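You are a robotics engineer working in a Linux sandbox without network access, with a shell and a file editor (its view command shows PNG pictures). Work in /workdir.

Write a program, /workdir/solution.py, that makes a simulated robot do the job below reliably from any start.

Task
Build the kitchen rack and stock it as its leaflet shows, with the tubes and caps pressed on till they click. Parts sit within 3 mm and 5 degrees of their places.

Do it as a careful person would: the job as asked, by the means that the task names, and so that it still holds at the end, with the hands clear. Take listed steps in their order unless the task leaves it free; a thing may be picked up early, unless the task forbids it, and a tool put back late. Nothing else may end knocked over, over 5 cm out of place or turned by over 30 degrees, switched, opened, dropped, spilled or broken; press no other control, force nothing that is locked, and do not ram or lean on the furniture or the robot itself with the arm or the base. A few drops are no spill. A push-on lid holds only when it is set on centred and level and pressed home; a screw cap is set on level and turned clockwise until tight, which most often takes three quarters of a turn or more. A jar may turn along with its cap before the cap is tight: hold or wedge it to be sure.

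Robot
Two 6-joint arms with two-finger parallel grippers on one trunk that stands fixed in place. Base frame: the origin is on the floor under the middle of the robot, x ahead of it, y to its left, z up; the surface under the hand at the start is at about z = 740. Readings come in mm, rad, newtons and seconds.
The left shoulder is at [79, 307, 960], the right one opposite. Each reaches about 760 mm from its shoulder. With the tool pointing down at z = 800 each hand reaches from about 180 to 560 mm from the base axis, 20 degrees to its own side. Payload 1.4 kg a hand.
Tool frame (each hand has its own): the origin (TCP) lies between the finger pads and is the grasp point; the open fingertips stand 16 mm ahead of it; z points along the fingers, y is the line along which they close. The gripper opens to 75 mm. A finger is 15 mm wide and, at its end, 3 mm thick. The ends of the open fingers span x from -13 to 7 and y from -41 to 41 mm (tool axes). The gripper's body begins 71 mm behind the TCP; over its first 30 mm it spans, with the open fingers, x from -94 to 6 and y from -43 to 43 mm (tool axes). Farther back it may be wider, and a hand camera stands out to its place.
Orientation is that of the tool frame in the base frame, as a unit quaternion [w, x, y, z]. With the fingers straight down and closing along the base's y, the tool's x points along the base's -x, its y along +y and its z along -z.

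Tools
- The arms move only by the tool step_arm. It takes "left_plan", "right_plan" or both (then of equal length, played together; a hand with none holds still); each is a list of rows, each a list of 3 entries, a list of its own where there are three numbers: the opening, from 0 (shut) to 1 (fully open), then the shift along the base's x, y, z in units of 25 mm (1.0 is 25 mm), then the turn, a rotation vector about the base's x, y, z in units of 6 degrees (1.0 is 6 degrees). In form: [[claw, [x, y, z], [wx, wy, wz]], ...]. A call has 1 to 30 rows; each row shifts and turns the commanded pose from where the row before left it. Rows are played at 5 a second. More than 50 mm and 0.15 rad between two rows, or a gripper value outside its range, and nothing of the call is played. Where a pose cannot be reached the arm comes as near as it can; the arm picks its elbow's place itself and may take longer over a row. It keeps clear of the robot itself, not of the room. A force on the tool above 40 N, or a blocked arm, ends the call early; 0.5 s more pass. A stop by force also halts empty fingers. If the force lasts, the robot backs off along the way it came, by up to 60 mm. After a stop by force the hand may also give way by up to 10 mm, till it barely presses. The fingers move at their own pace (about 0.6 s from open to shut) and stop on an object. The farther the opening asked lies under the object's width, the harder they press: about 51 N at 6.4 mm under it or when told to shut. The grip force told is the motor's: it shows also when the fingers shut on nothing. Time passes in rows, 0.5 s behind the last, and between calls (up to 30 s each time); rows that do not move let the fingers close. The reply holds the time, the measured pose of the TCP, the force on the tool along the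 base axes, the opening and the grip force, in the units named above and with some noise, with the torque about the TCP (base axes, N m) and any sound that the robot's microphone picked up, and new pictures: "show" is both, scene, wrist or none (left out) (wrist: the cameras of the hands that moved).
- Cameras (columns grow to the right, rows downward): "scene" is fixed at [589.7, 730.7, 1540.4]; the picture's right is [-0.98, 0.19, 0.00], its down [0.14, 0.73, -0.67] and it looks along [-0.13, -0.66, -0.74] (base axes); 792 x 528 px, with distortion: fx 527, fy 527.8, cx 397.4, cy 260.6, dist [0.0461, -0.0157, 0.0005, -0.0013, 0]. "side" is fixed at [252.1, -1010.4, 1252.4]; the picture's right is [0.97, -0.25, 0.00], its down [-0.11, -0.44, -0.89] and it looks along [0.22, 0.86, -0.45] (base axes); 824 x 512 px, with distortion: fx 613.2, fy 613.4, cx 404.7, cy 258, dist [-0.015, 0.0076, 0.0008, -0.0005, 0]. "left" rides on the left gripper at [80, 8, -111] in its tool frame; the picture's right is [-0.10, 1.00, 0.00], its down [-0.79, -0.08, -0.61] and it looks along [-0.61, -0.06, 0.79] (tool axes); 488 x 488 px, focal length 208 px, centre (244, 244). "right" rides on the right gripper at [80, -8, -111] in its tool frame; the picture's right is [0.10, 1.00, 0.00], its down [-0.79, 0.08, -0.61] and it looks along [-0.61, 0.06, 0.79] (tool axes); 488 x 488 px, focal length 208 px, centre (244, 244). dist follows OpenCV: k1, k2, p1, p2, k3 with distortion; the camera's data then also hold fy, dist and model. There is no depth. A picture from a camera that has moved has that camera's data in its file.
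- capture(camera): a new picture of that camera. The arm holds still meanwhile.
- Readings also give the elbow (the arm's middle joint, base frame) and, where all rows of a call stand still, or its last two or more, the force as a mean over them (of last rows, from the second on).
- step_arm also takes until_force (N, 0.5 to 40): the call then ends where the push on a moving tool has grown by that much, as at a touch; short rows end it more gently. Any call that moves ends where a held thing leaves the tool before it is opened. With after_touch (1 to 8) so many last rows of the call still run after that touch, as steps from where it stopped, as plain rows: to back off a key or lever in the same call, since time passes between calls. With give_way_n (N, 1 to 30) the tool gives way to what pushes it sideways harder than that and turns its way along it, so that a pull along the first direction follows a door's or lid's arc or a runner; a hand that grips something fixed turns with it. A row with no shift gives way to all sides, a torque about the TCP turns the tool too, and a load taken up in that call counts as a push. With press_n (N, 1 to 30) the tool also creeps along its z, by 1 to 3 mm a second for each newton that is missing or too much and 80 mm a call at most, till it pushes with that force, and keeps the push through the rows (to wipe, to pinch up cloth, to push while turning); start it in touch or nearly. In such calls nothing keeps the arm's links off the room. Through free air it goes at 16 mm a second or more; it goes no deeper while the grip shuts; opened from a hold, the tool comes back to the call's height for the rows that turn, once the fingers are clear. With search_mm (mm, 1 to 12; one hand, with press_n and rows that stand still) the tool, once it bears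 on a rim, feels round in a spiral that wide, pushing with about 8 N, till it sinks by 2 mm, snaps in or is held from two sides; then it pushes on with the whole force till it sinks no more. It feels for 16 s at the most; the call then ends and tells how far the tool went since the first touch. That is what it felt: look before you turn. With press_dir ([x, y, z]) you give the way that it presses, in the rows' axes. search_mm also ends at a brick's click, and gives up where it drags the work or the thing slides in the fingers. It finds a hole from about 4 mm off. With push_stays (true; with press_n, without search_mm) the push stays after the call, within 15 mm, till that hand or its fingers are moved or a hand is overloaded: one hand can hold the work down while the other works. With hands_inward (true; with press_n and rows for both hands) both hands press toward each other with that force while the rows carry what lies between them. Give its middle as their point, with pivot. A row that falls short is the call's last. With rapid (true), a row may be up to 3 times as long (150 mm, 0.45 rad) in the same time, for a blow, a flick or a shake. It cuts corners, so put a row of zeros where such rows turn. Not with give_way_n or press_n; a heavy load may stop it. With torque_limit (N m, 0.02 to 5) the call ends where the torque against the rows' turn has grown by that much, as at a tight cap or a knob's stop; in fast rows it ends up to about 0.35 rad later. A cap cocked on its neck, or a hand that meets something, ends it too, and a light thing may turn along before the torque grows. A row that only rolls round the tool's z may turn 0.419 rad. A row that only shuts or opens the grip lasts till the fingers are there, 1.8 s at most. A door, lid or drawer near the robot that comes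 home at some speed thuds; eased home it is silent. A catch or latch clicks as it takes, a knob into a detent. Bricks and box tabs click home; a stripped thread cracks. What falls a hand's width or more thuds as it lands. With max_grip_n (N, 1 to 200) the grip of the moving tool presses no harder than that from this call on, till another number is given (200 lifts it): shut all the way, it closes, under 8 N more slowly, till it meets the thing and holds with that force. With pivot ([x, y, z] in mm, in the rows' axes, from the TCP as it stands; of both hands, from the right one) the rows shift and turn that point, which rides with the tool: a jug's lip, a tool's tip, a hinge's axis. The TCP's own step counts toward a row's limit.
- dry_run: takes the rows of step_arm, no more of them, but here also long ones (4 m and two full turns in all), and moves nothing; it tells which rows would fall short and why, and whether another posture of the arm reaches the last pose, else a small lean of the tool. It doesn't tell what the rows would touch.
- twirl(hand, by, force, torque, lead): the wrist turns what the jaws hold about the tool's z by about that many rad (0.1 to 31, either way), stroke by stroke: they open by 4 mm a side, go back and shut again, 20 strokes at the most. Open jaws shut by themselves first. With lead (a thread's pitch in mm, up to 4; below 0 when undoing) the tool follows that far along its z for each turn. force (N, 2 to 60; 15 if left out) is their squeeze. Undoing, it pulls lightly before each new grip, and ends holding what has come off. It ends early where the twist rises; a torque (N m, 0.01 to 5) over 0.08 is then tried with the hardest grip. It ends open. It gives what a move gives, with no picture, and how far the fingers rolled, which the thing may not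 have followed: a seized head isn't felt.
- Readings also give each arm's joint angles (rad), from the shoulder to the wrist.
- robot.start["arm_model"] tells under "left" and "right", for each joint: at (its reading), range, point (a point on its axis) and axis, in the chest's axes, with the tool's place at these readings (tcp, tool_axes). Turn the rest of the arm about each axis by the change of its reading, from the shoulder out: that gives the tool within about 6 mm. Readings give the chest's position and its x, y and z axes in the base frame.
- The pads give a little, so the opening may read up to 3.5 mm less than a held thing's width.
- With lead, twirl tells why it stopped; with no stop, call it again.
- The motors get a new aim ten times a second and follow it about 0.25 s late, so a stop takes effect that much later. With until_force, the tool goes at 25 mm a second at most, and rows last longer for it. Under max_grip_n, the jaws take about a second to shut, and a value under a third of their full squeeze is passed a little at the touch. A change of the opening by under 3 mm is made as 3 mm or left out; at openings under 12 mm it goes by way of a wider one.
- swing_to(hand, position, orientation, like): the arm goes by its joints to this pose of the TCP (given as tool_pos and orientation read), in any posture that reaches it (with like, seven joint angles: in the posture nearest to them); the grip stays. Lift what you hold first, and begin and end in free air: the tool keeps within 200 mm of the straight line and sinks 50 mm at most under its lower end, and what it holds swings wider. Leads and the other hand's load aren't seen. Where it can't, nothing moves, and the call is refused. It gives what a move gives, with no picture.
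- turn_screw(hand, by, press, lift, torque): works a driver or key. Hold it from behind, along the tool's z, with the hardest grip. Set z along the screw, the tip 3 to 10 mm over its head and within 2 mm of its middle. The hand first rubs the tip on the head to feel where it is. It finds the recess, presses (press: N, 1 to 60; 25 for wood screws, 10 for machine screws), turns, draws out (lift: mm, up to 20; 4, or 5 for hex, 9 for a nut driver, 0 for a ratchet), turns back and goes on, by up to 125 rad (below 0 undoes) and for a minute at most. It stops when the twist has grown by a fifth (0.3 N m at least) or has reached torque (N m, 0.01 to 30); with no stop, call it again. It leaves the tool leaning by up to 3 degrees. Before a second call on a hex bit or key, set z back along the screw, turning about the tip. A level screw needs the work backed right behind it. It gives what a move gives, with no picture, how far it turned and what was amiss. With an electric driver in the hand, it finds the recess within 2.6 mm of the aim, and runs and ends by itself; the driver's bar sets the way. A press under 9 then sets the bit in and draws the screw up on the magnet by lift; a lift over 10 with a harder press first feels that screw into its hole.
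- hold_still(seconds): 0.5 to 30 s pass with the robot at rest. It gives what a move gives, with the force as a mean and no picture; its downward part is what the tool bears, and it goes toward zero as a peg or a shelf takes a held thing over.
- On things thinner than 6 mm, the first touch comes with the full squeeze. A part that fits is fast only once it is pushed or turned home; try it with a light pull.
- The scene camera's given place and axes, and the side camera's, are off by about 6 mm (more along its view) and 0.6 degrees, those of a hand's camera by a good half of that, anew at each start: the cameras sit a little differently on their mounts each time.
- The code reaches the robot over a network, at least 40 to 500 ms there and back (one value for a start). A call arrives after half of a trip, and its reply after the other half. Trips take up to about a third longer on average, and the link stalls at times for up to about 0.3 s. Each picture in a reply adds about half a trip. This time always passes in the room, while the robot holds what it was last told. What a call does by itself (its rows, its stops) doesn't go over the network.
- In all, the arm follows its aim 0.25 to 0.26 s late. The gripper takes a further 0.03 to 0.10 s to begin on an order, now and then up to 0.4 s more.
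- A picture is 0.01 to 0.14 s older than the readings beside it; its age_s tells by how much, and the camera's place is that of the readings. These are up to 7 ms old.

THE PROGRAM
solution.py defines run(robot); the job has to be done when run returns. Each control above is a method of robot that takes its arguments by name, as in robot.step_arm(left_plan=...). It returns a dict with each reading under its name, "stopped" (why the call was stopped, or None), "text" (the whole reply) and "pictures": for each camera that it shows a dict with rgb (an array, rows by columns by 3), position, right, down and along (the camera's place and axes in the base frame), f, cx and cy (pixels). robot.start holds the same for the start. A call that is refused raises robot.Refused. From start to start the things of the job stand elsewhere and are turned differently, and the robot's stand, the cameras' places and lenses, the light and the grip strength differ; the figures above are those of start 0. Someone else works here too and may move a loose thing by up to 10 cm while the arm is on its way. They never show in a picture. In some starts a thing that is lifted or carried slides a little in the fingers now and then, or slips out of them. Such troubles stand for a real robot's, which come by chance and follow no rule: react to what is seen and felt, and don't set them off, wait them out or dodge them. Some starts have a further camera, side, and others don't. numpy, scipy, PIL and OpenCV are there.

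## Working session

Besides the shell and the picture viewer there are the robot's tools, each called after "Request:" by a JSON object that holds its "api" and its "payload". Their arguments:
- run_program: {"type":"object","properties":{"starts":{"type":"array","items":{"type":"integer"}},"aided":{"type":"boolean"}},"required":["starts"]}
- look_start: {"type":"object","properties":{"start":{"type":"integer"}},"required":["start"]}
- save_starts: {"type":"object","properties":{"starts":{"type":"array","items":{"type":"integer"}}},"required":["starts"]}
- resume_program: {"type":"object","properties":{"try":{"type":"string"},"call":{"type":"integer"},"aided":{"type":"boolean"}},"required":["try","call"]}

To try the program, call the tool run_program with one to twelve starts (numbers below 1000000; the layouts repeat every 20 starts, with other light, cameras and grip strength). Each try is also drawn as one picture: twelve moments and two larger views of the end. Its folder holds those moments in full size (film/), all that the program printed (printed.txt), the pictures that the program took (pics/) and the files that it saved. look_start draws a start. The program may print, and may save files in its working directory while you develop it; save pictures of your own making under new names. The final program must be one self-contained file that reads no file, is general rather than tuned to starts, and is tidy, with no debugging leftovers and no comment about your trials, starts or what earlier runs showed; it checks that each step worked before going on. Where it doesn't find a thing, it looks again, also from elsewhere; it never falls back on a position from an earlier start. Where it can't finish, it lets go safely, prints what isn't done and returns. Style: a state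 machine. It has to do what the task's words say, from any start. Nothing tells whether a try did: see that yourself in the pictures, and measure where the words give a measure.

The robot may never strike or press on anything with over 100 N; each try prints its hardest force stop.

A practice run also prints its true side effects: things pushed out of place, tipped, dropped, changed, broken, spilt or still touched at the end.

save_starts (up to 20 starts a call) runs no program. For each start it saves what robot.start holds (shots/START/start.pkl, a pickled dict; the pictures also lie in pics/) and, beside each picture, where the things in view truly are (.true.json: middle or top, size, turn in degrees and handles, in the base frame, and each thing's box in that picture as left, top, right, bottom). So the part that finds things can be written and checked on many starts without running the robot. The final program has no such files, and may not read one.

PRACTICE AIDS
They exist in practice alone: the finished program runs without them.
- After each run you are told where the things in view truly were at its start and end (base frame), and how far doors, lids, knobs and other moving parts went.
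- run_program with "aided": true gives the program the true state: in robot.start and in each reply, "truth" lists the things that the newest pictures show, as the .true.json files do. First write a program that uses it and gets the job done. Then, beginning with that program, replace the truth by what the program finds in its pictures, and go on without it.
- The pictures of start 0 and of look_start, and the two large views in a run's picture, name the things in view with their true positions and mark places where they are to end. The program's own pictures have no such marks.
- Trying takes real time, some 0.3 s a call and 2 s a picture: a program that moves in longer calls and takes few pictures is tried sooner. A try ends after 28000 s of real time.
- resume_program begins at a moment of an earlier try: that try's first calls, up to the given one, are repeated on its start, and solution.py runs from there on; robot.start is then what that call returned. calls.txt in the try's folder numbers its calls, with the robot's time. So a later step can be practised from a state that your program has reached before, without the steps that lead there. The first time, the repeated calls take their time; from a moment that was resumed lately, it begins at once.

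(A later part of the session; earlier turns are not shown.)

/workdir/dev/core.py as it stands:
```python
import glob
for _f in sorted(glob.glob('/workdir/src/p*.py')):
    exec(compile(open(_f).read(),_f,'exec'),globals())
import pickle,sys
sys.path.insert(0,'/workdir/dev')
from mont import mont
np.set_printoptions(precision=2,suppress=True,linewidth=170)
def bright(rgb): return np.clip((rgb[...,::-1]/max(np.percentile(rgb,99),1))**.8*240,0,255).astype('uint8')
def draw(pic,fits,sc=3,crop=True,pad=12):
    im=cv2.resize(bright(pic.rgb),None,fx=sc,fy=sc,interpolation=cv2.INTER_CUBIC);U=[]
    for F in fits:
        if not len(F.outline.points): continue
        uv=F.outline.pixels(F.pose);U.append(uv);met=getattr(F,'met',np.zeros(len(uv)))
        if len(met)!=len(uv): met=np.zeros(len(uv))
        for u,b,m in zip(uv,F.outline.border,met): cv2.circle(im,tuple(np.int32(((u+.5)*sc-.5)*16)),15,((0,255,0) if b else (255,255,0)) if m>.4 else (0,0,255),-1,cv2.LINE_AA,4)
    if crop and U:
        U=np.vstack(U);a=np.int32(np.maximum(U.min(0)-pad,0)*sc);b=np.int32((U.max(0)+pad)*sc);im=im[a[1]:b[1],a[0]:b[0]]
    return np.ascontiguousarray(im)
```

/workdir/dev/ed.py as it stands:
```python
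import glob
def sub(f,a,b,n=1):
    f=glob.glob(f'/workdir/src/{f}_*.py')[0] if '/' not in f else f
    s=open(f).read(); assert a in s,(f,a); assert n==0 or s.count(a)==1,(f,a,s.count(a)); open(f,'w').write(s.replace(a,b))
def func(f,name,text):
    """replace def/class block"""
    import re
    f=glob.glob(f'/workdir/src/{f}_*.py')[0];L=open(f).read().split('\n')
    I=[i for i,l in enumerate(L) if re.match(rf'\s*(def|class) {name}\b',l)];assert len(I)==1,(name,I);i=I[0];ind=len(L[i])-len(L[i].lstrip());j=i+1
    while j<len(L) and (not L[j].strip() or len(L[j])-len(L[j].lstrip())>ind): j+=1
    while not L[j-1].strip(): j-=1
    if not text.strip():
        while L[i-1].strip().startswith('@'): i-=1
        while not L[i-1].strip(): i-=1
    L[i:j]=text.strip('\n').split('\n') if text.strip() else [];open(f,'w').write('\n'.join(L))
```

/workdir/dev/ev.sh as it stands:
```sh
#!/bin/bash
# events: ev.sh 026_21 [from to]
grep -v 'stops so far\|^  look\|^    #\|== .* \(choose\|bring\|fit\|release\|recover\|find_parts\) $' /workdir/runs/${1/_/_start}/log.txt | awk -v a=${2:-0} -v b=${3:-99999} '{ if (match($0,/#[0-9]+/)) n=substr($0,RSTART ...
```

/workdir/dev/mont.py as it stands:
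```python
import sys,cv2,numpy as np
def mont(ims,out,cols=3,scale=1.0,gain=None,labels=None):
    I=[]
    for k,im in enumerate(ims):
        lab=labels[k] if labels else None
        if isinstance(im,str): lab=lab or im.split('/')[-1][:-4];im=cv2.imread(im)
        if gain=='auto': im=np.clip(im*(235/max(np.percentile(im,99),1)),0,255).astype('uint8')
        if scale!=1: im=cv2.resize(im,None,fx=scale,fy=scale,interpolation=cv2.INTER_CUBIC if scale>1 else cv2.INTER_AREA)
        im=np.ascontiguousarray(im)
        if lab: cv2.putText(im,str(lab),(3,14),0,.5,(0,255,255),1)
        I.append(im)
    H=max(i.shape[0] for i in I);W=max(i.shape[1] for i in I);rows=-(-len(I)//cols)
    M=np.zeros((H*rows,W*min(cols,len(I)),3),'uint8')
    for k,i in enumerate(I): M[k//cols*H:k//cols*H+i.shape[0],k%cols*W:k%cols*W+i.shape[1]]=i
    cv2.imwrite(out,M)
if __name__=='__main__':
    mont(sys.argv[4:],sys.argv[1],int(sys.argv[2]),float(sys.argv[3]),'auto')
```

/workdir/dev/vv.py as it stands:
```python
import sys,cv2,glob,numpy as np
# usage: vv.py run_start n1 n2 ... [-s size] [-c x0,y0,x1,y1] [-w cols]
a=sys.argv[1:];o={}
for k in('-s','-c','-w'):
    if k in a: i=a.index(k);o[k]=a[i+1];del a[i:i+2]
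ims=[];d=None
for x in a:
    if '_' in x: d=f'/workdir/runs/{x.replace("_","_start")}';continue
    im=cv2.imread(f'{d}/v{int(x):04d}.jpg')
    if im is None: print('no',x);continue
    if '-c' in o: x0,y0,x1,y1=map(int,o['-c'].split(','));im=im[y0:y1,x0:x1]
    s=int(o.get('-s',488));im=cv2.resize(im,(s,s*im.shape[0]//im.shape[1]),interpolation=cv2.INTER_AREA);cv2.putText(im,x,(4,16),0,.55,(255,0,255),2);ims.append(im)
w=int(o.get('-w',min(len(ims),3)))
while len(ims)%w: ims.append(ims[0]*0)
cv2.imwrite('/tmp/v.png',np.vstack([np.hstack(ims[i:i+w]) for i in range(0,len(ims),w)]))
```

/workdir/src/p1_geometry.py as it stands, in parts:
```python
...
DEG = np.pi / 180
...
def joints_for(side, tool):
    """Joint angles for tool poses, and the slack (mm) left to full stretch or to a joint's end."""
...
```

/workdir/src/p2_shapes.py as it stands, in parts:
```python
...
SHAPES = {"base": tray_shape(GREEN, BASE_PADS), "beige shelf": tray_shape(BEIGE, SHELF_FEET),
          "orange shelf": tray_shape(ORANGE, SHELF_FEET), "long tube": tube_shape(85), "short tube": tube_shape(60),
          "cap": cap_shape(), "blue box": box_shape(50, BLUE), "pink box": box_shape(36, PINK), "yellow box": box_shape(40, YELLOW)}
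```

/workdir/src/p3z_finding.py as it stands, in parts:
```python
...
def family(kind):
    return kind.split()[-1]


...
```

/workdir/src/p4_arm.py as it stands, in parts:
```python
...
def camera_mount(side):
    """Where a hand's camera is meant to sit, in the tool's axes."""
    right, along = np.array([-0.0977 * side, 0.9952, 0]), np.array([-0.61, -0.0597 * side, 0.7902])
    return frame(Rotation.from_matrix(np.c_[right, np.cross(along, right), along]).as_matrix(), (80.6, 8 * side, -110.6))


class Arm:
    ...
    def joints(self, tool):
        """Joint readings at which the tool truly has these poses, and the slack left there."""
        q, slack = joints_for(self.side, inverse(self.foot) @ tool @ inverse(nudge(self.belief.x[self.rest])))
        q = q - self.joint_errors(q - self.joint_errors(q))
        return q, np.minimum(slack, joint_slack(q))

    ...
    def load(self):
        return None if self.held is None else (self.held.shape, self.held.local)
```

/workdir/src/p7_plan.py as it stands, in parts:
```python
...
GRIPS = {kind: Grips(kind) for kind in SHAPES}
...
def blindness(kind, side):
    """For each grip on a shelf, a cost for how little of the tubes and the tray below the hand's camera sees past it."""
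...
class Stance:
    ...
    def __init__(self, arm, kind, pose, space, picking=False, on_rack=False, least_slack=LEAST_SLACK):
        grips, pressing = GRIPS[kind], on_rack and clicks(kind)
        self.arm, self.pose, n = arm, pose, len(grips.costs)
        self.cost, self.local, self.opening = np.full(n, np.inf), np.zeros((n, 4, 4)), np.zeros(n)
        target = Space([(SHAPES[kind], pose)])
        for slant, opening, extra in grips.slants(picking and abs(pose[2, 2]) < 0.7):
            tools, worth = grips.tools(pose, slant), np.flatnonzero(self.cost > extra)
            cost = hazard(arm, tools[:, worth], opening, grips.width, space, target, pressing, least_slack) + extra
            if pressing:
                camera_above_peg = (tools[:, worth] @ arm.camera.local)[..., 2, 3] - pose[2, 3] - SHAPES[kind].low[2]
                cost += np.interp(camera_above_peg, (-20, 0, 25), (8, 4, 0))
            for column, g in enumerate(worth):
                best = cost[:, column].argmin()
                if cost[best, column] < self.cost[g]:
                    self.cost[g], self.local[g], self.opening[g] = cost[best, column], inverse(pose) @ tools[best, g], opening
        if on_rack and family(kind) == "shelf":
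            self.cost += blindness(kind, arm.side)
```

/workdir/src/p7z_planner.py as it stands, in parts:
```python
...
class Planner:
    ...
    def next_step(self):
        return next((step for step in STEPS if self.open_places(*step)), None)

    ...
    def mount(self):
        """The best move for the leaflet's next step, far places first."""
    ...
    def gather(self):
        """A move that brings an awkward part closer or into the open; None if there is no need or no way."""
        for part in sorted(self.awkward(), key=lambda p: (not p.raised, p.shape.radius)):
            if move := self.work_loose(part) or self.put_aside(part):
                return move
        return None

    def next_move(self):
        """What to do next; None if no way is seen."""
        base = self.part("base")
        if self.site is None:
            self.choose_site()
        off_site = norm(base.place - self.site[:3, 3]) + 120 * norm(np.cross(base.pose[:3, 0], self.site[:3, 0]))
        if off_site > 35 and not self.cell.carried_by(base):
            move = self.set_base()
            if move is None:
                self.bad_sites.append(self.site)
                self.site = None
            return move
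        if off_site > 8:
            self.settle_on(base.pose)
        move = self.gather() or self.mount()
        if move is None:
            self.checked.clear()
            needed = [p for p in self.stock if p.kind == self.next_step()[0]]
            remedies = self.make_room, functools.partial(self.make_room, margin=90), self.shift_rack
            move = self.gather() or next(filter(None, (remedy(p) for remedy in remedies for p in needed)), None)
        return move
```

Request:
{"api": "resume_program", "payload": {"try": "036_start81", "call": 462, "aided": true}}

```text
start 81: the program ran to its end; ended at 1648 s after 509 calls; force stops 0; side effects: none; picture: runs/037_start81/film.png
truly, at the start (base frame, mm): rack base middle [551.0, 110.0, 757.0], turned -90.0 degrees; rack shelf middle [656.0, 458.0, 762.0], turned -88.0 degrees; rack shelf middle [675.0, -260.0, 762.0], turned 120.0 degrees; food bag box middle [485.0, 389.0, 765.0], turned -86.0 degrees; glove box middle [477.0, -179.0, 758.0], turned 110.0 degrees; baking paper box middle [696.0, 158.0, 760.0], turned -88.0 degrees; long tube middle [536.0, 551.0, 751.0], turned -161.0 degrees; short tube middle [488.0, 260.0, 751.0], turned 12.0 degrees; corner cap middle [395.0, 420.0, 750.0], turned -44.0 degrees; long tube middle [341.0, 151.0, 751.0], turned 105.0 degrees; short tube middle [318.0, 0.0, 751.0], turned -122.0 degrees; corner cap middle [399.0, 294.0, 750.0], turned -87.0 degrees; long tube middle [295.0, 276.0, 751.0], turned -98.0 degrees; short tube middle [349.0, -152.0, 751.0], turned -55.0 degrees; corner cap middle [385.0, -38.0, 750.0], turned 73.0 degrees; long tube middle [372.0, 534.0, 751.0], turned 33.0 degrees
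truly, at the end (base frame, mm): rack base middle [375.0, 118.0, 757.0], turned 179.0 degrees; rack shelf middle [375.0, 119.0, 856.0], turned 179.0 degrees; rack shelf middle [375.0, 119.0, 934.0], turned 179.0 degrees; food bag box middle [375.0, 118.0, 772.0], turned 179.0 degrees; glove box middle [375.0, 119.0, 868.0], turned 179.0 degrees; baking paper box middle [376.0, 119.0, 948.0], turned -1.0 degrees; long tube middle [278.0, 64.0, 804.0], turned 51.0 degrees; short tube middle [472.0, 173.0, 894.0], turned 99.0 degrees; corner cap middle [472.0, 173.0, 953.0], turned -65.0 degrees; long tube middle [472.0, 172.0, 804.0], turned 96.0 degrees; short tube middle [470.0, 61.0, 894.0], turned -129.0 degrees; corner cap middle [470.0, 61.0, 953.0], turned -10.0 degrees; long tube middle [470.0, 60.0, 804.0], turned -158.0 degrees; short tube middle [278.0, 64.0, 894.0], turned -94.0 degrees; corner cap middle [280.0, 176.0, 953.0], turned 120.0 degrees; long tube middle [280.0, 176.0, 804.0], turned 95.0 degrees
release: the pink box is off its place
release: the pink box is off its place
release: the pink box is off its place
bring: the pink box slipped out
release: the pink box is off its place
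The rack is built and stocked.
END t 1647.8 calls 971 cpu 78
```

```bash
cd /workdir/dev; export OMP_NUM_THREADS=1; ./ev.sh 037_81 460 980 50 | cut -c1-170; python3 bx.py 037 | cut -c1-120
```

```text
#462 tow base right [372 93 742] way [0 40 0] z [-0, 0, -0]
#475 short tube right cost 9 from [234 29 752] to [296 -136 750] table grip 7 open 55/40 sl 50 104
#497 short tube left cost 0 from [296 -136 750] to [275 69 895] beige shelf grip 15 open 40/40 sl 36 85
#537 pink box left cost -2 from [479 -170 739] to [371 126 851] beige shelf grip 18 open 75/75 sl 43 81
release: the pink box is off its place
#565 pink box left cost 7 from [369 125 851] to [320 512 740] table grip 9 open 75/75 sl 115 184
#587 pink box left cost 0 from [320 513 740] to [371 126 851] beige shelf grip 9 open 75/75 sl 185 115
release: the pink box is off its place
#615 pink box left cost 8 from [366 126 851] to [320 512 740] table grip 12 open 75/75 sl 101 132
#637 pink box left cost 3 from [319 511 740] to [371 126 851] beige shelf grip 12 open 75/75 sl 133 103
release: the pink box is off its place
#663 pink box left cost 9 from [369 125 851] to [560 392 740] table grip 15 open 75/75 sl 92 141
 ?? #674 stopped in row 7 (left hand): the held thing left the tool; the commanded pose is now the measured one
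 !! #674 stopped in row 7 (left hand): the held thing left the tool; the commanded pose is now the measured one 
bring: the pink box slipped out
#681 pink box left cost 6 from [391 120 852] to [320 512 740] table grip 12 open 75/75 sl 108 133
#701 pink box left cost 3 from [319 512 740] to [371 126 851] beige shelf grip 9 open 75/75 sl 182 115
release: the pink box is off its place
#727 pink box left cost 7 from [374 126 851] to [320 512 740] table grip 12 open 75/75 sl 104 132
#747 pink box left cost 6 from [319 512 740] to [371 126 851] beige shelf grip 12 open 75/75 sl 132 104
#773 orange shelf right cost -1 from [681 -249 752] to [371 126 925] beige shelf grip 58 open 20/20 sl 97 24
#803 cap left cost -2 from [384 430 739] to [468 183 946] orange shelf grip 4 open 42/42 sl 142 121
#841 cap left cost -3 from [391 303 739] to [468 69 944] orange shelf grip 4 open 42/42 sl 63 85
#873 cap left cost -1 from [383 -31 739] to [275 183 945] orange shelf grip 4 open 42/42 sl 43 74
#909 cap left cost -0 from [393 247 739] to [274 68 944] orange shelf grip 6 open 42/42 sl 41 108
#942 yellow box left cost -2 from [586 169 739] to [371 125 930] orange shelf grip 18 open 75/75 sl 27 82
#970 finish 
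The rack is built and stocked.
END t 1647 calls 971 cpu 78
037_81  # 563 pink l g18 lean 46 true x  1.0 y -0.0 seen x  2.0 y -0.8 q0.94 n 66 dyaw 0 rec 
037_81  # 613 pink l g9  lean 12 true x  4.0 y -0.0 seen x  5.0 y -0.5 q0.81 n 78 dyaw 0 rec <<<
037_81  # 661 pink l g12 lean 25 true x  1.0 y -0.0 seen x  1.9 y -1.1 q0.86 n 80 dyaw 0 rec 
037_81  # 725 pink l g9  lean 11 true x -2.0 y  0.0 seen x -2.4 y -0.2 q0.76 n 77 dyaw 0 rec 
037_81  # 773 pink l g12 lean 25 true x -0.0 y  1.0 seen x  0.6 y  0.1 q0.86 n 84 dyaw 0 cho 
037_81  # 970 yell l g18 lean 46 true x -1.0 y -0.0 seen x -0.3 y  0.9 q0.83 n 61 dyaw 0 cho 
6 mean [ 0.5   0.16  1.14 -0.3 ] sd [1.89 0.37 2.29 0.65] resid sd [0.5  0.66]
```

View /workdir/runs/037_start81/film.png

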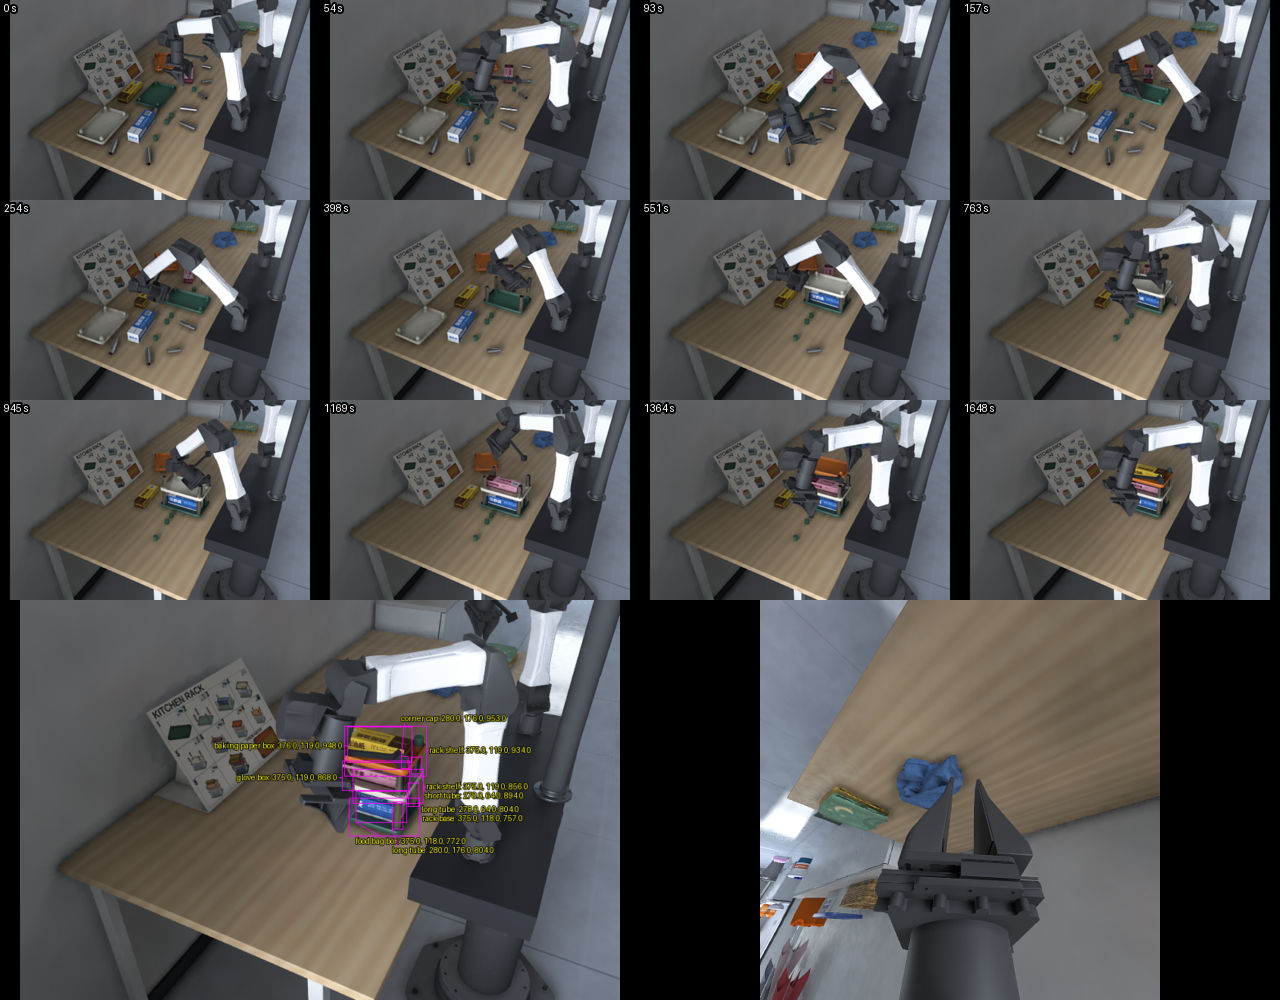

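```bash
cd /workdir/dev; export OMP_NUM_THREADS=1; awk '/^== #587 .*take/,/^== #613 /' ../runs/037_start81/log.txt | sed 's/| short tu[^|]*//g; s/| long tub[^|]*//g; s/| blue box[^|]*//g' | cut -c1-260; python3 vv.py 037_81 $(ls ../runs/037_start81/v060[3-7].jpg ../runs/037_start81/v065[3-6].jpg ../runs/037_start81/v055[5-8].jpg| sed 's/.*v0*\([0-9]\+\).jpg/\1/' | head -6) -s 420 -w 3
```

```text
== #587 t1033.8 take pink box left cost 0.1 from [320.7 513.  740. ] to [371.3 126.3 851.8] beige shelf grip 9 at [ 0.  0. 22.] open 75.0/75.0 z [0.16, 0.13, -0.98] -> z [0.21, 0.0, -0.98] x [-0.98, 0.0, -0.21] slack 185 115
  look #589 l pink box q0.81 n79 s1.1 f0.77 v1.00 [ 1.4 -0.4 -0.8][ 0.   0.  -0.1] T[  9 -11   0]y-1t0/0 | cap q0.93 n29 s1.0 f0.80 v1.00 [ 1.  -0.   0.4][-0.  -0.1  0.1] T[ 11 -11   0]t0/0
  look #591 l pink box q0.78 n82 s2.7 f0.76 v1.00 [ 1.5 -0.4 -0.8][-0.1  0.3 -0.1] T[  9 -12   0]y-1t0/0 | cap q0.92 n31 s1.4 f0.79 v1.00 [-0.  -0.7 -0.1][ 0.   0.  -0.1] T[ 11 -11   0]t0/0
    #593 t1043.6  lead [-0.2 -0.3 -2.9] F[-1.8 -0.8  1.4] w54.9 g12.8
  look #595 l pink box q0.67 n59 s1.3 [ 1.  -0.1 -0.5][ 0.1  0.1 -0.3] T[ 10 -14  -1]y-1t0/0
== #595 t1046.5 bring 
  look #597 l pink box q0.68 n59 s1.3 [-0.   0.1  0.2][0.  0.1 0.1] T[-1 -9  0]y-1t0/0 | beige sh q0.93 n42 s2.2 [-0.3 -2.3 -0.4][-0.3  0.1  0.3] T[ 4 -9 -2]y-1t0/0 
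  look #600 l pink box q0.70 n59 s1.0 [ 0.1  0.1 -0.4][ 0.1 -0.   0. ] T[-1 -8  0]y-1t0/0 | beige sh q0.86 n39 s1.7 [0.2 0.4 0.5][ 0.4  0.1 -0. ] T[ 4 -9 -2]y-1t0/0 
  look #603 l pink box q0.71 n59 s0.7 [ 0.1  0.1 -0.1][0. 0. 0.] T[ 0 -7  0]y-1t1/0 | beige sh q0.84 n38 s1.5 [0.1 0.5 0.4][ 0.2 -0.  -0.1] T[ 4 -9 -2]y-1t0/0 
== #607 t1065.1 fit 
    #608 t1066.3 miss [-0.1 -0.4  5.3] [-0.2  0.1 -0. ] lead [ 1.7 -0.5 -3.9] F[-0.7  0.3  1.1] w54.9 g12.9
    #609 t1067.5 miss [-0.6 -0.8  2.1] [-0.2 -0.  -0.1] lead [ 2.4  0.  -4. ] F[-0.3  0.9  1.7] w54.9 g12.5
    #610 t1068.6 miss [-0.2 -0.8  0.3] [-0.1  0.  -0.1] lead [ 2.3  0.3 -3.8] F[-0.4  0.8  1.2] w54.9 g13.0
== #610 t1068.6 release 
    #611 t1070.0 miss [-0.2 -1.1  0.1] [-0.1  0.  -0.1] lead [ 2.3  0.6 -3.6] F[ 0.7 -0.1  1.6] w74.8 g0.1
release: the pink box is off its place
  look #613 l beige sh q0.88 n40 s1.4 [0.2 0.7 0.4][-0.   0.1 -0.2] T[ 4 -9 -2]y-1t0/0 | pink box q0.81 n78 s2.8 [-5.1 -0.5 -0.2][-0.   0.1 -0. ] T[ 5 -8 -2]y-1t0/0
== #613 t1072.5 recover 
```

View /tmp/v.png

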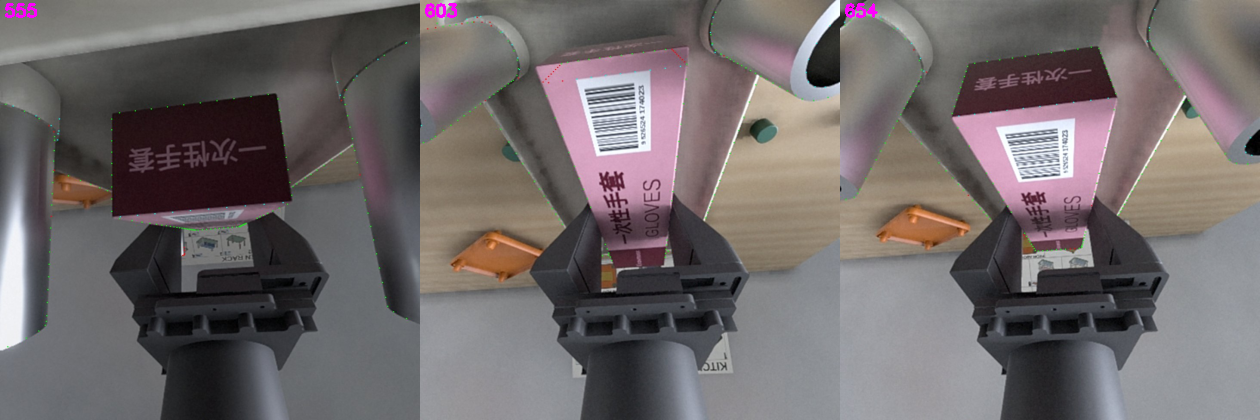

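```bash
cd /workdir/dev; export OMP_NUM_THREADS=1; python3 - <<'E'
from ed import *
sub('p7','''            self.cost += blindness(kind, arm.side)
''','''            self.cost += blindness(kind, arm.side)
        if on_rack and family(kind) == "box":
            camera_past_end = (grips.poses @ arm.camera.local)[:, 0, 3] - SHAPES[kind].high[0]
            self.cost += np.interp(camera_past_end, (-14, -6, 16, 26), (2, 7, 7, 0))
''')
sub('p7z','''        move = self.gather() or self.mount()
        if move is None:
            self.checked.clear()
            needed = [p for p in self.stock if p.kind == self.next_step()[0]]
''','''        needed = [p for p in self.stock if p.kind == self.next_step()[0]]
        reseat = family(needed[0].kind) == "box" and needed[0].raised
        move = (reseat and self.mount()) or self.gather() or self.mount()
        if move is None:
            self.checked.clear()
''')
E
python3 - <<'E'
from core import *
for k in 'blue box','pink box','yellow box':
    G=GRIPS[k];print(k,SHAPES[k].high,((G.poses@camera_mount(1))[:,0,3]-SHAPES[k].high[0]).round().reshape(-1,3).T)
C=pickle.load(open('/workdir/runs/037_start81/joints.pkl','rb'))
for n,st,side,c0,c1,q0,q1,F,M,held,nc,hold,stop,pose in C:
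    if 523<=n<=532 or 553<=n<=560 or 821<=n<=833:
        a,b=joints_for(side,c0)[0],joints_for(side,c1)[0]
        print(n,st[:3],nc,hold,'cmd',((b-a)/DEG).round(2),'got',((q1-q0)/DEG).round(2),'lead',((b-q1)/DEG).round(2))
E
```

```text
blue box [90. 28. 50.] [[-119. -148. -173. -195. -213. -223. -229. -231. -229.]
 [-139. -168. -193. -215. -233. -243. -249. -251. -249.]
 [-164. -193. -218. -240. -258. -268. -274. -276. -274.]]
pink box [90. 28. 36.] [[-119. -148. -173. -195. -213. -223. -229. -231. -229.]
 [-139. -168. -193. -215. -233. -243. -249. -251. -249.]
 [-164. -193. -218. -240. -258. -268. -274. -276. -274.]]
yellow box [90. 28. 40.] [[-119. -148. -173. -195. -213. -223. -229. -231. -229.]
 [-139. -168. -193. -215. -233. -243. -249. -251. -249.]
 [-164. -193. -218. -240. -258. -268. -274. -276. -274.]]
523 bri 1 2 cmd [ 0.14 -0.37  0.37 -0.35 -0.09  0.14] got [ 0.02 -0.06  0.19 -0.14 -0.    0.02] lead [ 0.16 -0.54  1.04 -1.54  0.54  0.42]
524 bri 1 2 cmd [ 0.14 -0.3   0.22 -0.28 -0.08  0.11] got [ 0.24 -0.84  0.73 -0.69 -0.02  0.08] lead [ 0.07  0.    0.53 -1.12  0.49  0.45]
525 bri 1 2 cmd [-0.06  0.56 -0.49  0.36 -0.06  0.03] got [-0.1   0.12 -0.23 -0.06  0.01  0.07] lead [ 0.11  0.44  0.27 -0.71  0.42  0.41]
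526 fit 1 2 cmd [-0.05  0.73 -0.07 -0.07 -0.06 -0.03] got [ 0.06  0.49  0.13 -0.15  0.02  0.32] lead [ 0.    0.68  0.07 -0.63  0.34  0.06]
527 fit 1 2 cmd [-0.05  0.51  0.03 -0.34 -0.07 -0.35] got [ 0.04  0.64 -0.27  0.1  -0.25 -0.11] lead [-0.09  0.55  0.37 -1.06  0.53 -0.18]
528 fit 1 2 cmd [-0.05  0.18  0.57 -1.04  0.06 -0.26] got [-0.18  0.42  0.21 -0.53 -0.15 -0.08] lead [ 0.04  0.31  0.72 -1.58  0.73 -0.36]
529 fit 1 2 cmd [ 0.    0.54  0.48 -1.03 -0.    0.  ] got [-0.06  0.47  0.68 -1.12  0.17 -0.05] lead [ 0.1   0.37  0.52 -1.49  0.57 -0.3 ]
530 fit 1 2 cmd [ 0.    0.27  0.23 -0.51 -0.    0.  ] got [ 0.11  0.01  0.25 -0.54  0.    0.16] lead [-0.01  0.64  0.5  -1.47  0.56 -0.46]
532 fit 2 2 cmd [-0.    0.44  0.27 -2.09  4.68 -0.1 ] got [-0.18  0.43  0.23 -0.48  0.23 -0.37] lead [ 0.17  0.64  0.54 -3.08  5.01 -0.19]
553 bri 1 0 cmd [ 0.22  0.28  0.47 -0.73 -0.16  0.04] got [ 0.11  0.05  0.57 -0.5  -0.02  0.02] lead [ 0.1   1.05  0.65 -2.07  0.1   1.11]
554 bri 1 0 cmd [ 0.22  0.64  0.3  -1.05 -0.15  0.03] got [ 0.08  0.91 -0.05 -0.69 -0.02  0.13] lead [ 0.25  0.77  1.   -2.42 -0.02  1.01]
555 bri 0 2 cmd [0. 0. 0. 0. 0. 0.] got [ 0.05  0.13 -0.03 -0.08  0.03  0.04] lead [ 0.2   0.65  1.02 -2.34 -0.06  0.97]
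556 bri 1 2 cmd [ 0.01 -0.21  0.54 -0.71 -0.19 -0.21] got [ 0.01 -0.1   0.51 -0.98 -0.06 -0.12] lead [ 0.19  0.54  1.06 -2.08 -0.19  0.88]
557 bri 1 2 cmd [ 0.   -0.12  0.11  0.17 -0.16 -0.09] got [-0.02 -0.02  0.31 -0.11  0.06  0.13] lead [ 0.22  0.44  0.87 -1.79 -0.41  0.66]
558 fit 1 2 cmd [ 0.01  0.34  0.21 -0.57 -0.19 -0.19] got [-0.1  -0.01  0.11 -0.27 -0.59 -0.17] lead [ 0.33  0.79  0.96 -2.09 -0.01  0.64]
559 fit 1 2 cmd [ 0.03  0.64  0.35 -0.85  0.26 -0.04] got [ 0.25  0.61  0.27 -0.76  0.22  0.07] lead [ 0.11  0.81  1.03 -2.18  0.03  0.53]
560 fit 1 2 cmd [-0.09  0.29  0.28 -0.5   0.16 -0.09] got [-0.12  0.    0.39 -0.41 -0.04  0.02] lead [ 0.14  1.09  0.93 -2.27  0.23  0.42]
821 bri 0 2 cmd [0. 0. 0. 0. 0. 0.] got [-0.01 -0.14  0.45 -0.56 -0.03 -0.02] lead [-0.13  0.2   0.44 -1.17 -0.27  0.24]
822 bri 1 0 cmd [-0.12  0.28  0.94 -0.92  0.08  0.07] got [-0.31  0.09  1.04 -0.73 -0.07 -0.02] lead [ 0.06  0.39  0.34 -1.36 -0.12  0.33]
823 bri 1 0 cmd [ 0.19  0.22  0.56 -0.85  0.16  0.09] got [ 0.13  0.3   0.45 -0.88 -0.04  0.15] lead [ 0.13  0.31  0.45 -1.33  0.09  0.27]
824 bri 0 2 cmd [0. 0. 0. 0. 0. 0.] got [ 0.05 -0.04  0.2  -0.33 -0.08  0.17] lead [ 0.08  0.35  0.25 -1.    0.16  0.1 ]
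825 bri 1 2 cmd [ 0.12  0.14  0.1   0.1   0.03 -0.34] got [ 0.13 -0.08  0.51 -0.2   0.09  0.12] lead [ 0.07  0.57 -0.16 -0.7   0.1  -0.35]
826 fit 1 2 cmd [ 0.11  0.21  0.34 -0.47  0.   -0.44] got [ 0.21  0.19  0.13 -0.32  0.01 -0.17] lead [-0.03  0.6   0.06 -0.85  0.09 -0.63]
827 fit 1 2 cmd [-0.09  0.09  0.63 -0.59  0.02 -0.3 ] got [-0.1   0.15  0.76 -0.9  -0.05 -0.09] lead [-0.02  0.54 -0.07 -0.54  0.17 -0.84]
828 fit 1 2 cmd [-0.07 -0.04  0.5  -0.35  0.07 -0.21] got [ 0.03  0.19  0.11 -0.29  0.1  -0.11] lead [-0.12  0.3   0.32 -0.6   0.13 -0.94]
829 fit 1 2 cmd [ 0.    0.05  0.96 -1.02  0.    0.  ] got [-0.03  0.06  0.67 -0.6  -0.04 -0.15] lead [-0.09  0.29  0.61 -1.03  0.18 -0.79]
830 fit 1 2 cmd [ 0.    0.06  0.82 -0.9   0.    0.  ] got [-0.    0.14  0.58 -0.71 -0.   -0.  ] lead [-0.08  0.22  0.85 -1.21  0.18 -0.79]
832 fit 2 2 cmd [-0.    0.67  0.6   3.36  0.5   0.07] got [ 0.08 -0.    0.71 -0.47  0.06  0.07] lead [-0.16  0.89  0.74  2.63  0.62 -0.8 ]
833 fit 2 2 cmd [0.   0.52 0.47 2.62 0.39 0.05] got [-0.08  0.04  0.34  0.1   0.09 -0.12] lead [-0.08  1.37  0.86  5.14  0.92 -0.63]
```

```bash
cd /workdir; ls; wc -l src/*; grep -n "camera_past_end" -B25 -A12 src/p7_plan.py; df -h . | tail -1
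```

```text
build.sh
dev
pics
runs
shots
solution.py
src
start0
   163 src/p1_geometry.py
   248 src/p2_shapes.py
   335 src/p3_vision.py
   189 src/p3z_finding.py
    99 src/p4_arm.py
   109 src/p5_space.py
   188 src/p6_cell.py
   340 src/p6z_scout.py
   178 src/p7_plan.py
   335 src/p7z_planner.py
   262 src/p8_skills.py
   125 src/p9_job.py
  2571 total
150-        cost[able] += np.where(fits, 6 * (1 - np.minimum(room, 20) / 20) ** 2, np.inf)
151-    return cost
152-
153-
154-class Stance:
155-    """For each grip, an arm's best way to a part at a pose: its cost, and the tool's pose in the part's axes."""
156-
157-    def __init__(self, arm, kind, pose, space, picking=False, on_rack=False, least_slack=LEAST_SLACK):
158-        grips, pressing = GRIPS[kind], on_rack and clicks(kind)
159-        self.arm, self.pose, n = arm, pose, len(grips.costs)
160-        self.cost, self.local, self.opening = np.full(n, np.inf), np.zeros((n, 4, 4)), np.zeros(n)
161-        target = Space([(SHAPES[kind], pose)])
162-        for slant, opening, extra in grips.slants(picking and abs(pose[2, 2]) < 0.7):
163-            tools, worth = grips.tools(pose, slant), np.flatnonzero(self.cost > extra)
164-            cost = hazard(arm, tools[:, worth], opening, grips.width, space, target, pressing, least_slack) + extra
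165-            if pressing:
166-                camera_above_peg = (tools[:, worth] @ arm.camera.local)[..., 2, 3] - pose[2, 3] - SHAPES[kind].low[2]
167-                cost += np.interp(camera_above_peg, (-20, 0, 25), (8, 4, 0))
168-            for column, g in enumerate(worth):
169-                best = cost[:, column].argmin()
170-                if cost[best, column] < self.cost[g]:
171-                    self.cost[g], self.local[g], self.opening[g] = cost[best, column], inverse(pose) @ tools[best, g], opening
172-        if on_rack and family(kind) == "shelf":
173-            self.cost += blindness(kind, arm.side)
174-        if on_rack and family(kind) == "box":
175:            camera_past_end = (grips.poses @ arm.camera.local)[:, 0, 3] - SHAPES[kind].high[0]
176:            self.cost += np.interp(camera_past_end, (-14, -6, 16, 26), (2, 7, 7, 0))
177-
178-
/dev/vda        252G   50G   32G  62% /
```

```bash
cd /workdir; cat src/p7_plan.py; cat build.sh; cat dev/ed.py
```

```text
# ---------------------------------------------------------------- choosing grips

HOVER = 45.0
# Near full stretch the joints' friction reads as a great force, which stops the arm.
LEAST_SLACK = 7.0
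HALF_TURN = spin(2, np.array([0, np.pi]))
FIRM_PRESS, MOST_LEAD = 38, 105
# How far beyond its peg a part is aimed, try by try; a soft wrist draws one that falls short onto the peg.
AIMS = (-1, -3.5, 1.5, -6, 4)

# The leaflet: each step's part, the tray that it goes on, and its places there.
STEPS = [("long tube", "base", PEGS + 60.5 * Z), ("blue box", "base", [TRAY_FLOOR * Z]), ("beige shelf", "base", [103 * Z]),
         ("short tube", "beige shelf", PEGS + 48 * Z), ("pink box", "beige shelf", [TRAY_FLOOR * Z]),
         ("orange shelf", "beige shelf", [78 * Z]), ("cap", "orange shelf", PEGS + TRAY_RIM * Z),
         ("yellow box", "orange shelf", [TRAY_FLOOR * Z])]


def clicks(kind):
    """Whether a part of this kind is pressed onto a peg."""
    return family(kind) in ("tube", "cap")


def rack_at(site):
    """For each step, the poses that its parts have in a rack whose base has this pose."""
    poses = {"base": [site]}
    for kind, tray, places in STEPS:
        poses[kind] = [poses[tray][0] @ shift(*place) for place in places]
    return poses


def rack_before(site, kind):
    """The solids that stand while a part of this kind is fetched."""
    poses = rack_at(site)
    built = list(poses)[:list(poses).index(kind) + clicks(kind)]
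    return [(SHAPES[k], pose) for k in built for pose in poses[k]]


def rack_outline(site, kind):
    """A generous block round all that stands while a part of this kind is fetched."""
    top = max(apply(pose, shape.corners)[:, 2].max() for shape, pose in rack_before(site, kind))
    return slab(TRAY_HALF[0] + 10, TRAY_HALF[1] + 10, top + 8 - site[2, 3]), site


def pinch(point, turn, down, reach):
    """The tool's pose with its pads on a point and its fingertips reach mm further down."""
    dx, _, dz = down @ turn[:3, :3]
    lowest = max(7 * dx, -4.7 * dx) + FINGERTIP * dz
    from_tip = (dx + FINGERTIP * dz - lowest + reach) / (dx / 4 + dz)
    return shift(*point) @ turn @ shift(from_tip / 4 - 1, 0, from_tip - FINGERTIP)


class Grips:
    """The ways to hold one kind of part, as poses of the tool in the part's axes, each with a cost."""

    def __init__(self, kind):
        shape, self.family = SHAPES[kind], family(kind)
        top, rows = shape.high[2], []
        if self.family == "tube":
            self.width, self.opening = 2 * TUBE_RADIUS, 40.0
            for lean, at in itertools.product((-28, -22, -15, 0, 15, 30, 40, 48, 55), (0, top - 24, top - 14)):
                if lean < 10 or at == 0:
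                    rows.append(((0, 0, at), aimed(0, (90 + lean) * DEG), X, 8.0, at / 30))
            rows += [((0, 0, 10 - top), aimed(0, (90 + lean) * DEG), X, 8.0, 4) for lean in (40, 48, 55)]
            rows += [((0, 0, top - 8), aimed(0, lean * DEG), -Z, 8.0, 6) for lean in (0, 25)]
        elif self.family == "cap":
            self.width, self.opening = 2 * CAP_RADIUS, 42.0
            rows = [((0, 0, 12), aimed(0, lean * DEG), -Z, 9.0 - 3 * (lean > 50), abs(lean - 25) / 40)
                    for lean in (-10, 0, 10, 20, 30, 38, 44, 48, 52, 55)]
            rows += [((0, 0, 12), aimed(0, lean * DEG), -Z, reach, 3) for lean, reach in ((-30, 9), (-42, 8), (-50, 7.5), (62, 9), (70, 9.5))]
            rows += [((0, 0, 9), aimed(0, lean * DEG), Z, 8.0, 3) for lean in (-132, -140, 150)]
            rows += [((0, 0, 10.5), aimed(0, s * lean * DEG), s * X, 8.0, 3) for lean in (60, 85, 110, 130) for s in (1, -1)]
        elif self.family == "box":
            self.width, self.opening = BOX_WIDTH, FULL_OPENING
            for lean, at in itertools.product((-25, -12, 0, 12, 25, 35, 45, 52, 60), (0, -20, -45)):
                rows.append(((at, 0, top - 14), aimed(0, lean * DEG), -Z, 15.0, (at / 22) ** 2 + abs(lean) / 90))
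        else:
            self.width, self.opening = TRAY_WALL, 20.0
            a, b = np.array(TRAY_HALF) - TRAY_WALL / 2
            for lean, side in itertools.product((-20, 0, 15, 30, 40, 48, 55), (1, -1)):
                turn = aimed(0, lean * DEG)
                rows += [((at, side * b, 13), turn, -Z, 7.0, (at / 30) ** 2) for at in (0, -25, -50)]
                rows += [((side * a, at, 13), spin(2, np.pi / 2) @ turn, -Z, 7.0, 0.7 + (at / 25) ** 2) for at in (0, -20)]
        self.points = np.array([row[0] for row in rows], float)
        self.poses = np.array([pinch(*row[:4]) for row in rows])
        self.costs = np.array([row[4] for row in rows])

    def alike(self, upright):
        """Turns that leave the part looking the same."""
        round_about = spin(2, np.arange(0, 360, 12) * DEG)
        if self.family == "tube":
            over = spin(0, np.array([0, np.pi]))
            return (over[:, None] @ round_about).reshape(-1, 4, 4) if upright else over
        return round_about if self.family == "cap" else HALF_TURN

    def slants(self, picking):
        """Ways to meet the part, as (turn, opening, cost); a tube met out of square turns into line as the fingers shut."""
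        found = [(frame(), self.opening, 0)]
        if clicks(self.family):
            found.append((frame(), self.width + 9, 2))
        if self.family == "tube" and picking:
            found += [(spin(0, s * a * DEG), opening, cost) for a, opening, cost in ((15, 55, 2), (30, 68, 4), (45, 75, 8)) for s in (1, -1)]
        return found

    def tools(self, pose, slant):
        """The tool's poses for every symmetry and grip, with the part at the pose."""
        about = frame(p=self.points)
        return pose @ self.alike(abs(pose[2, 2]) > 0.7)[:, None] @ (about @ slant @ inverse(about) @ self.poses)


GRIPS = {kind: Grips(kind) for kind in SHAPES}


@functools.cache
def blindness(kind, side):
    """For each grip on a shelf, a cost for how little of the tubes and the tray below the hand's camera sees past it."""
    poses, (tube, tray) = rack_at(frame()), ("long tube", "base") if kind == "beige shelf" else ("short tube", "beige shelf")
    along = np.outer(np.linspace(-1, 1, 8), Z * SHAPES[tube].high[2])
    marks = np.vstack([apply(pose, along) for pose in poses[tube]] + [apply(poses[tray][0], around(24) * (*TRAY_HALF, 0) * 1.1 + Z * TRAY_RIM)])
    held, hand, seen = moved(poses[kind][0], 18 * Z), hand_shape(TRAY_WALL), []
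    for tool in held @ GRIPS[kind].poses:
        to_camera = inverse(tool @ camera_mount(side))
        local = apply(to_camera, marks)
        shows = np.abs(local[:, :2]).max(1) < 1.1 * local[:, 2]
        for shape, pose in (SHAPES[kind], to_camera @ held), (hand, to_camera @ tool):
            shows &= shape.depth(inverse(pose)[:3, 3], unit(local) @ pose[:3, :3]) > norm(local)
        seen.append(shows.sum())
    return np.interp(seen, (0, 4, 8, 16), (14, 3.5, 1.5, 0))


def hazard(arm, tools, opening, width, space, target, pressing, least_slack):
    """How tight it is to lower the hand to each pose, and to press there; infinite where it can't be done."""
    q, slack = arm.joints(tools)
    slack = np.minimum(slack, arm.joints(moved(tools, Z * HOVER))[1] + 4)
    cost = np.where(slack > least_slack, np.interp(slack, (7, 14, 25, 40), (8, 3, 0.7, 0)), np.inf)
    if pressing and (able := np.isfinite(cost)).any():
        pressed = bearing_down(arm.side, q[able], np.zeros(3), FIRM_PRESS)
        lead = norm((link_frames(arm.side, pressed)[-1] - tools[able])[:, :3, 3])
        from_stand = Space([(ROBOT_STAND, frame())]).gaps(*arm.balls(pressed, width)).min(1)
        cost[able] += np.where((from_stand > 5) & (joint_slack(pressed) > 0), np.maximum(lead - MOST_LEAD + 20, 0) / 14, np.inf)
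    if (able := np.isfinite(cost)).any():
        places, radii = arm.balls(q[able], opening)
        finger = np.arange(len(radii)) < 2 * len(FINGER_BALLS)
        tip = finger & (radii < 4)
        on_the_way = places + Z * np.array([0, 14, 28, HOVER])[:, None, None, None]
        shut = arm.balls(q[able], min(opening, width))[0]
        room = space.gaps(np.concatenate([on_the_way, shut[None]]), radii, within=22).min(0) + 6 * tip
        room = np.minimum(room, places[..., 2] - radii - TABLE_Z + np.where(tip, 20, 4 * finger)).min(1)
        own = target.gaps(places, radii, within=5)
        fits = (own > np.where(finger, 0.5, 4)).all(1) & ((places[..., 2] - radii).min(1) > TABLE_Z + 0.8) & (room > 7)
        cost[able] += np.where(fits, 6 * (1 - np.minimum(room, 20) / 20) ** 2, np.inf)
    return cost


class Stance:
    """For each grip, an arm's best way to a part at a pose: its cost, and the tool's pose in the part's axes."""

    def __init__(self, arm, kind, pose, space, picking=False, on_rack=False, least_slack=LEAST_SLACK):
        grips, pressing = GRIPS[kind], on_rack and clicks(kind)
        self.arm, self.pose, n = arm, pose, len(grips.costs)
        self.cost, self.local, self.opening = np.full(n, np.inf), np.zeros((n, 4, 4)), np.zeros(n)
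        target = Space([(SHAPES[kind], pose)])
        for slant, opening, extra in grips.slants(picking and abs(pose[2, 2]) < 0.7):
            tools, worth = grips.tools(pose, slant), np.flatnonzero(self.cost > extra)
            cost = hazard(arm, tools[:, worth], opening, grips.width, space, target, pressing, least_slack) + extra
            if pressing:
                camera_above_peg = (tools[:, worth] @ arm.camera.local)[..., 2, 3] - pose[2, 3] - SHAPES[kind].low[2]
                cost += np.interp(camera_above_peg, (-20, 0, 25), (8, 4, 0))
            for column, g in enumerate(worth):
                best = cost[:, column].argmin()
                if cost[best, column] < self.cost[g]:
                    self.cost[g], self.local[g], self.opening[g] = cost[best, column], inverse(pose) @ tools[best, g], opening
        if on_rack and family(kind) == "shelf":
            self.cost += blindness(kind, arm.side)
        if on_rack and family(kind) == "box":
            camera_past_end = (grips.poses @ arm.camera.local)[:, 0, 3] - SHAPES[kind].high[0]
            self.cost += np.interp(camera_past_end, (-14, -6, 16, 26), (2, 7, 7, 0))


#!/bin/bash
cd /workdir; python3 - "$@" <<'P'
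import glob,sys
s='\n\n\n'.join(open(f).read().strip('\n') for f in sorted(glob.glob('src/p*.py')))+'\n'
if 'dev' in sys.argv: s+=open('dev/trace.py').read()
compile(s,'s','exec');open('solution.py','w').write(s);print(len(s.split('\n')),'lines')
P
import glob
def sub(f,a,b,n=1):
    f=glob.glob(f'/workdir/src/{f}_*.py')[0] if '/' not in f else f
    s=open(f).read(); assert a in s,(f,a); assert n==0 or s.count(a)==1,(f,a,s.count(a)); open(f,'w').write(s.replace(a,b))
def func(f,name,text):
    """replace def/class block"""
    import re
    f=glob.glob(f'/workdir/src/{f}_*.py')[0];L=open(f).read().split('\n')
    I=[i for i,l in enumerate(L) if re.match(rf'\s*(def|class) {name}\b',l)];assert len(I)==1,(name,I);i=I[0];ind=len(L[i])-len(L[i].lstrip());j=i+1
    while j<len(L) and (not L[j].strip() or len(L[j])-len(L[j].lstrip())>ind): j+=1
    while not L[j-1].strip(): j-=1
    if not text.strip():
        while L[i-1].strip().startswith('@'): i-=1
        while not L[i-1].strip(): i-=1
    L[i:j]=text.strip('\n').split('\n') if text.strip() else [];open(f,'w').write('\n'.join(L))
```

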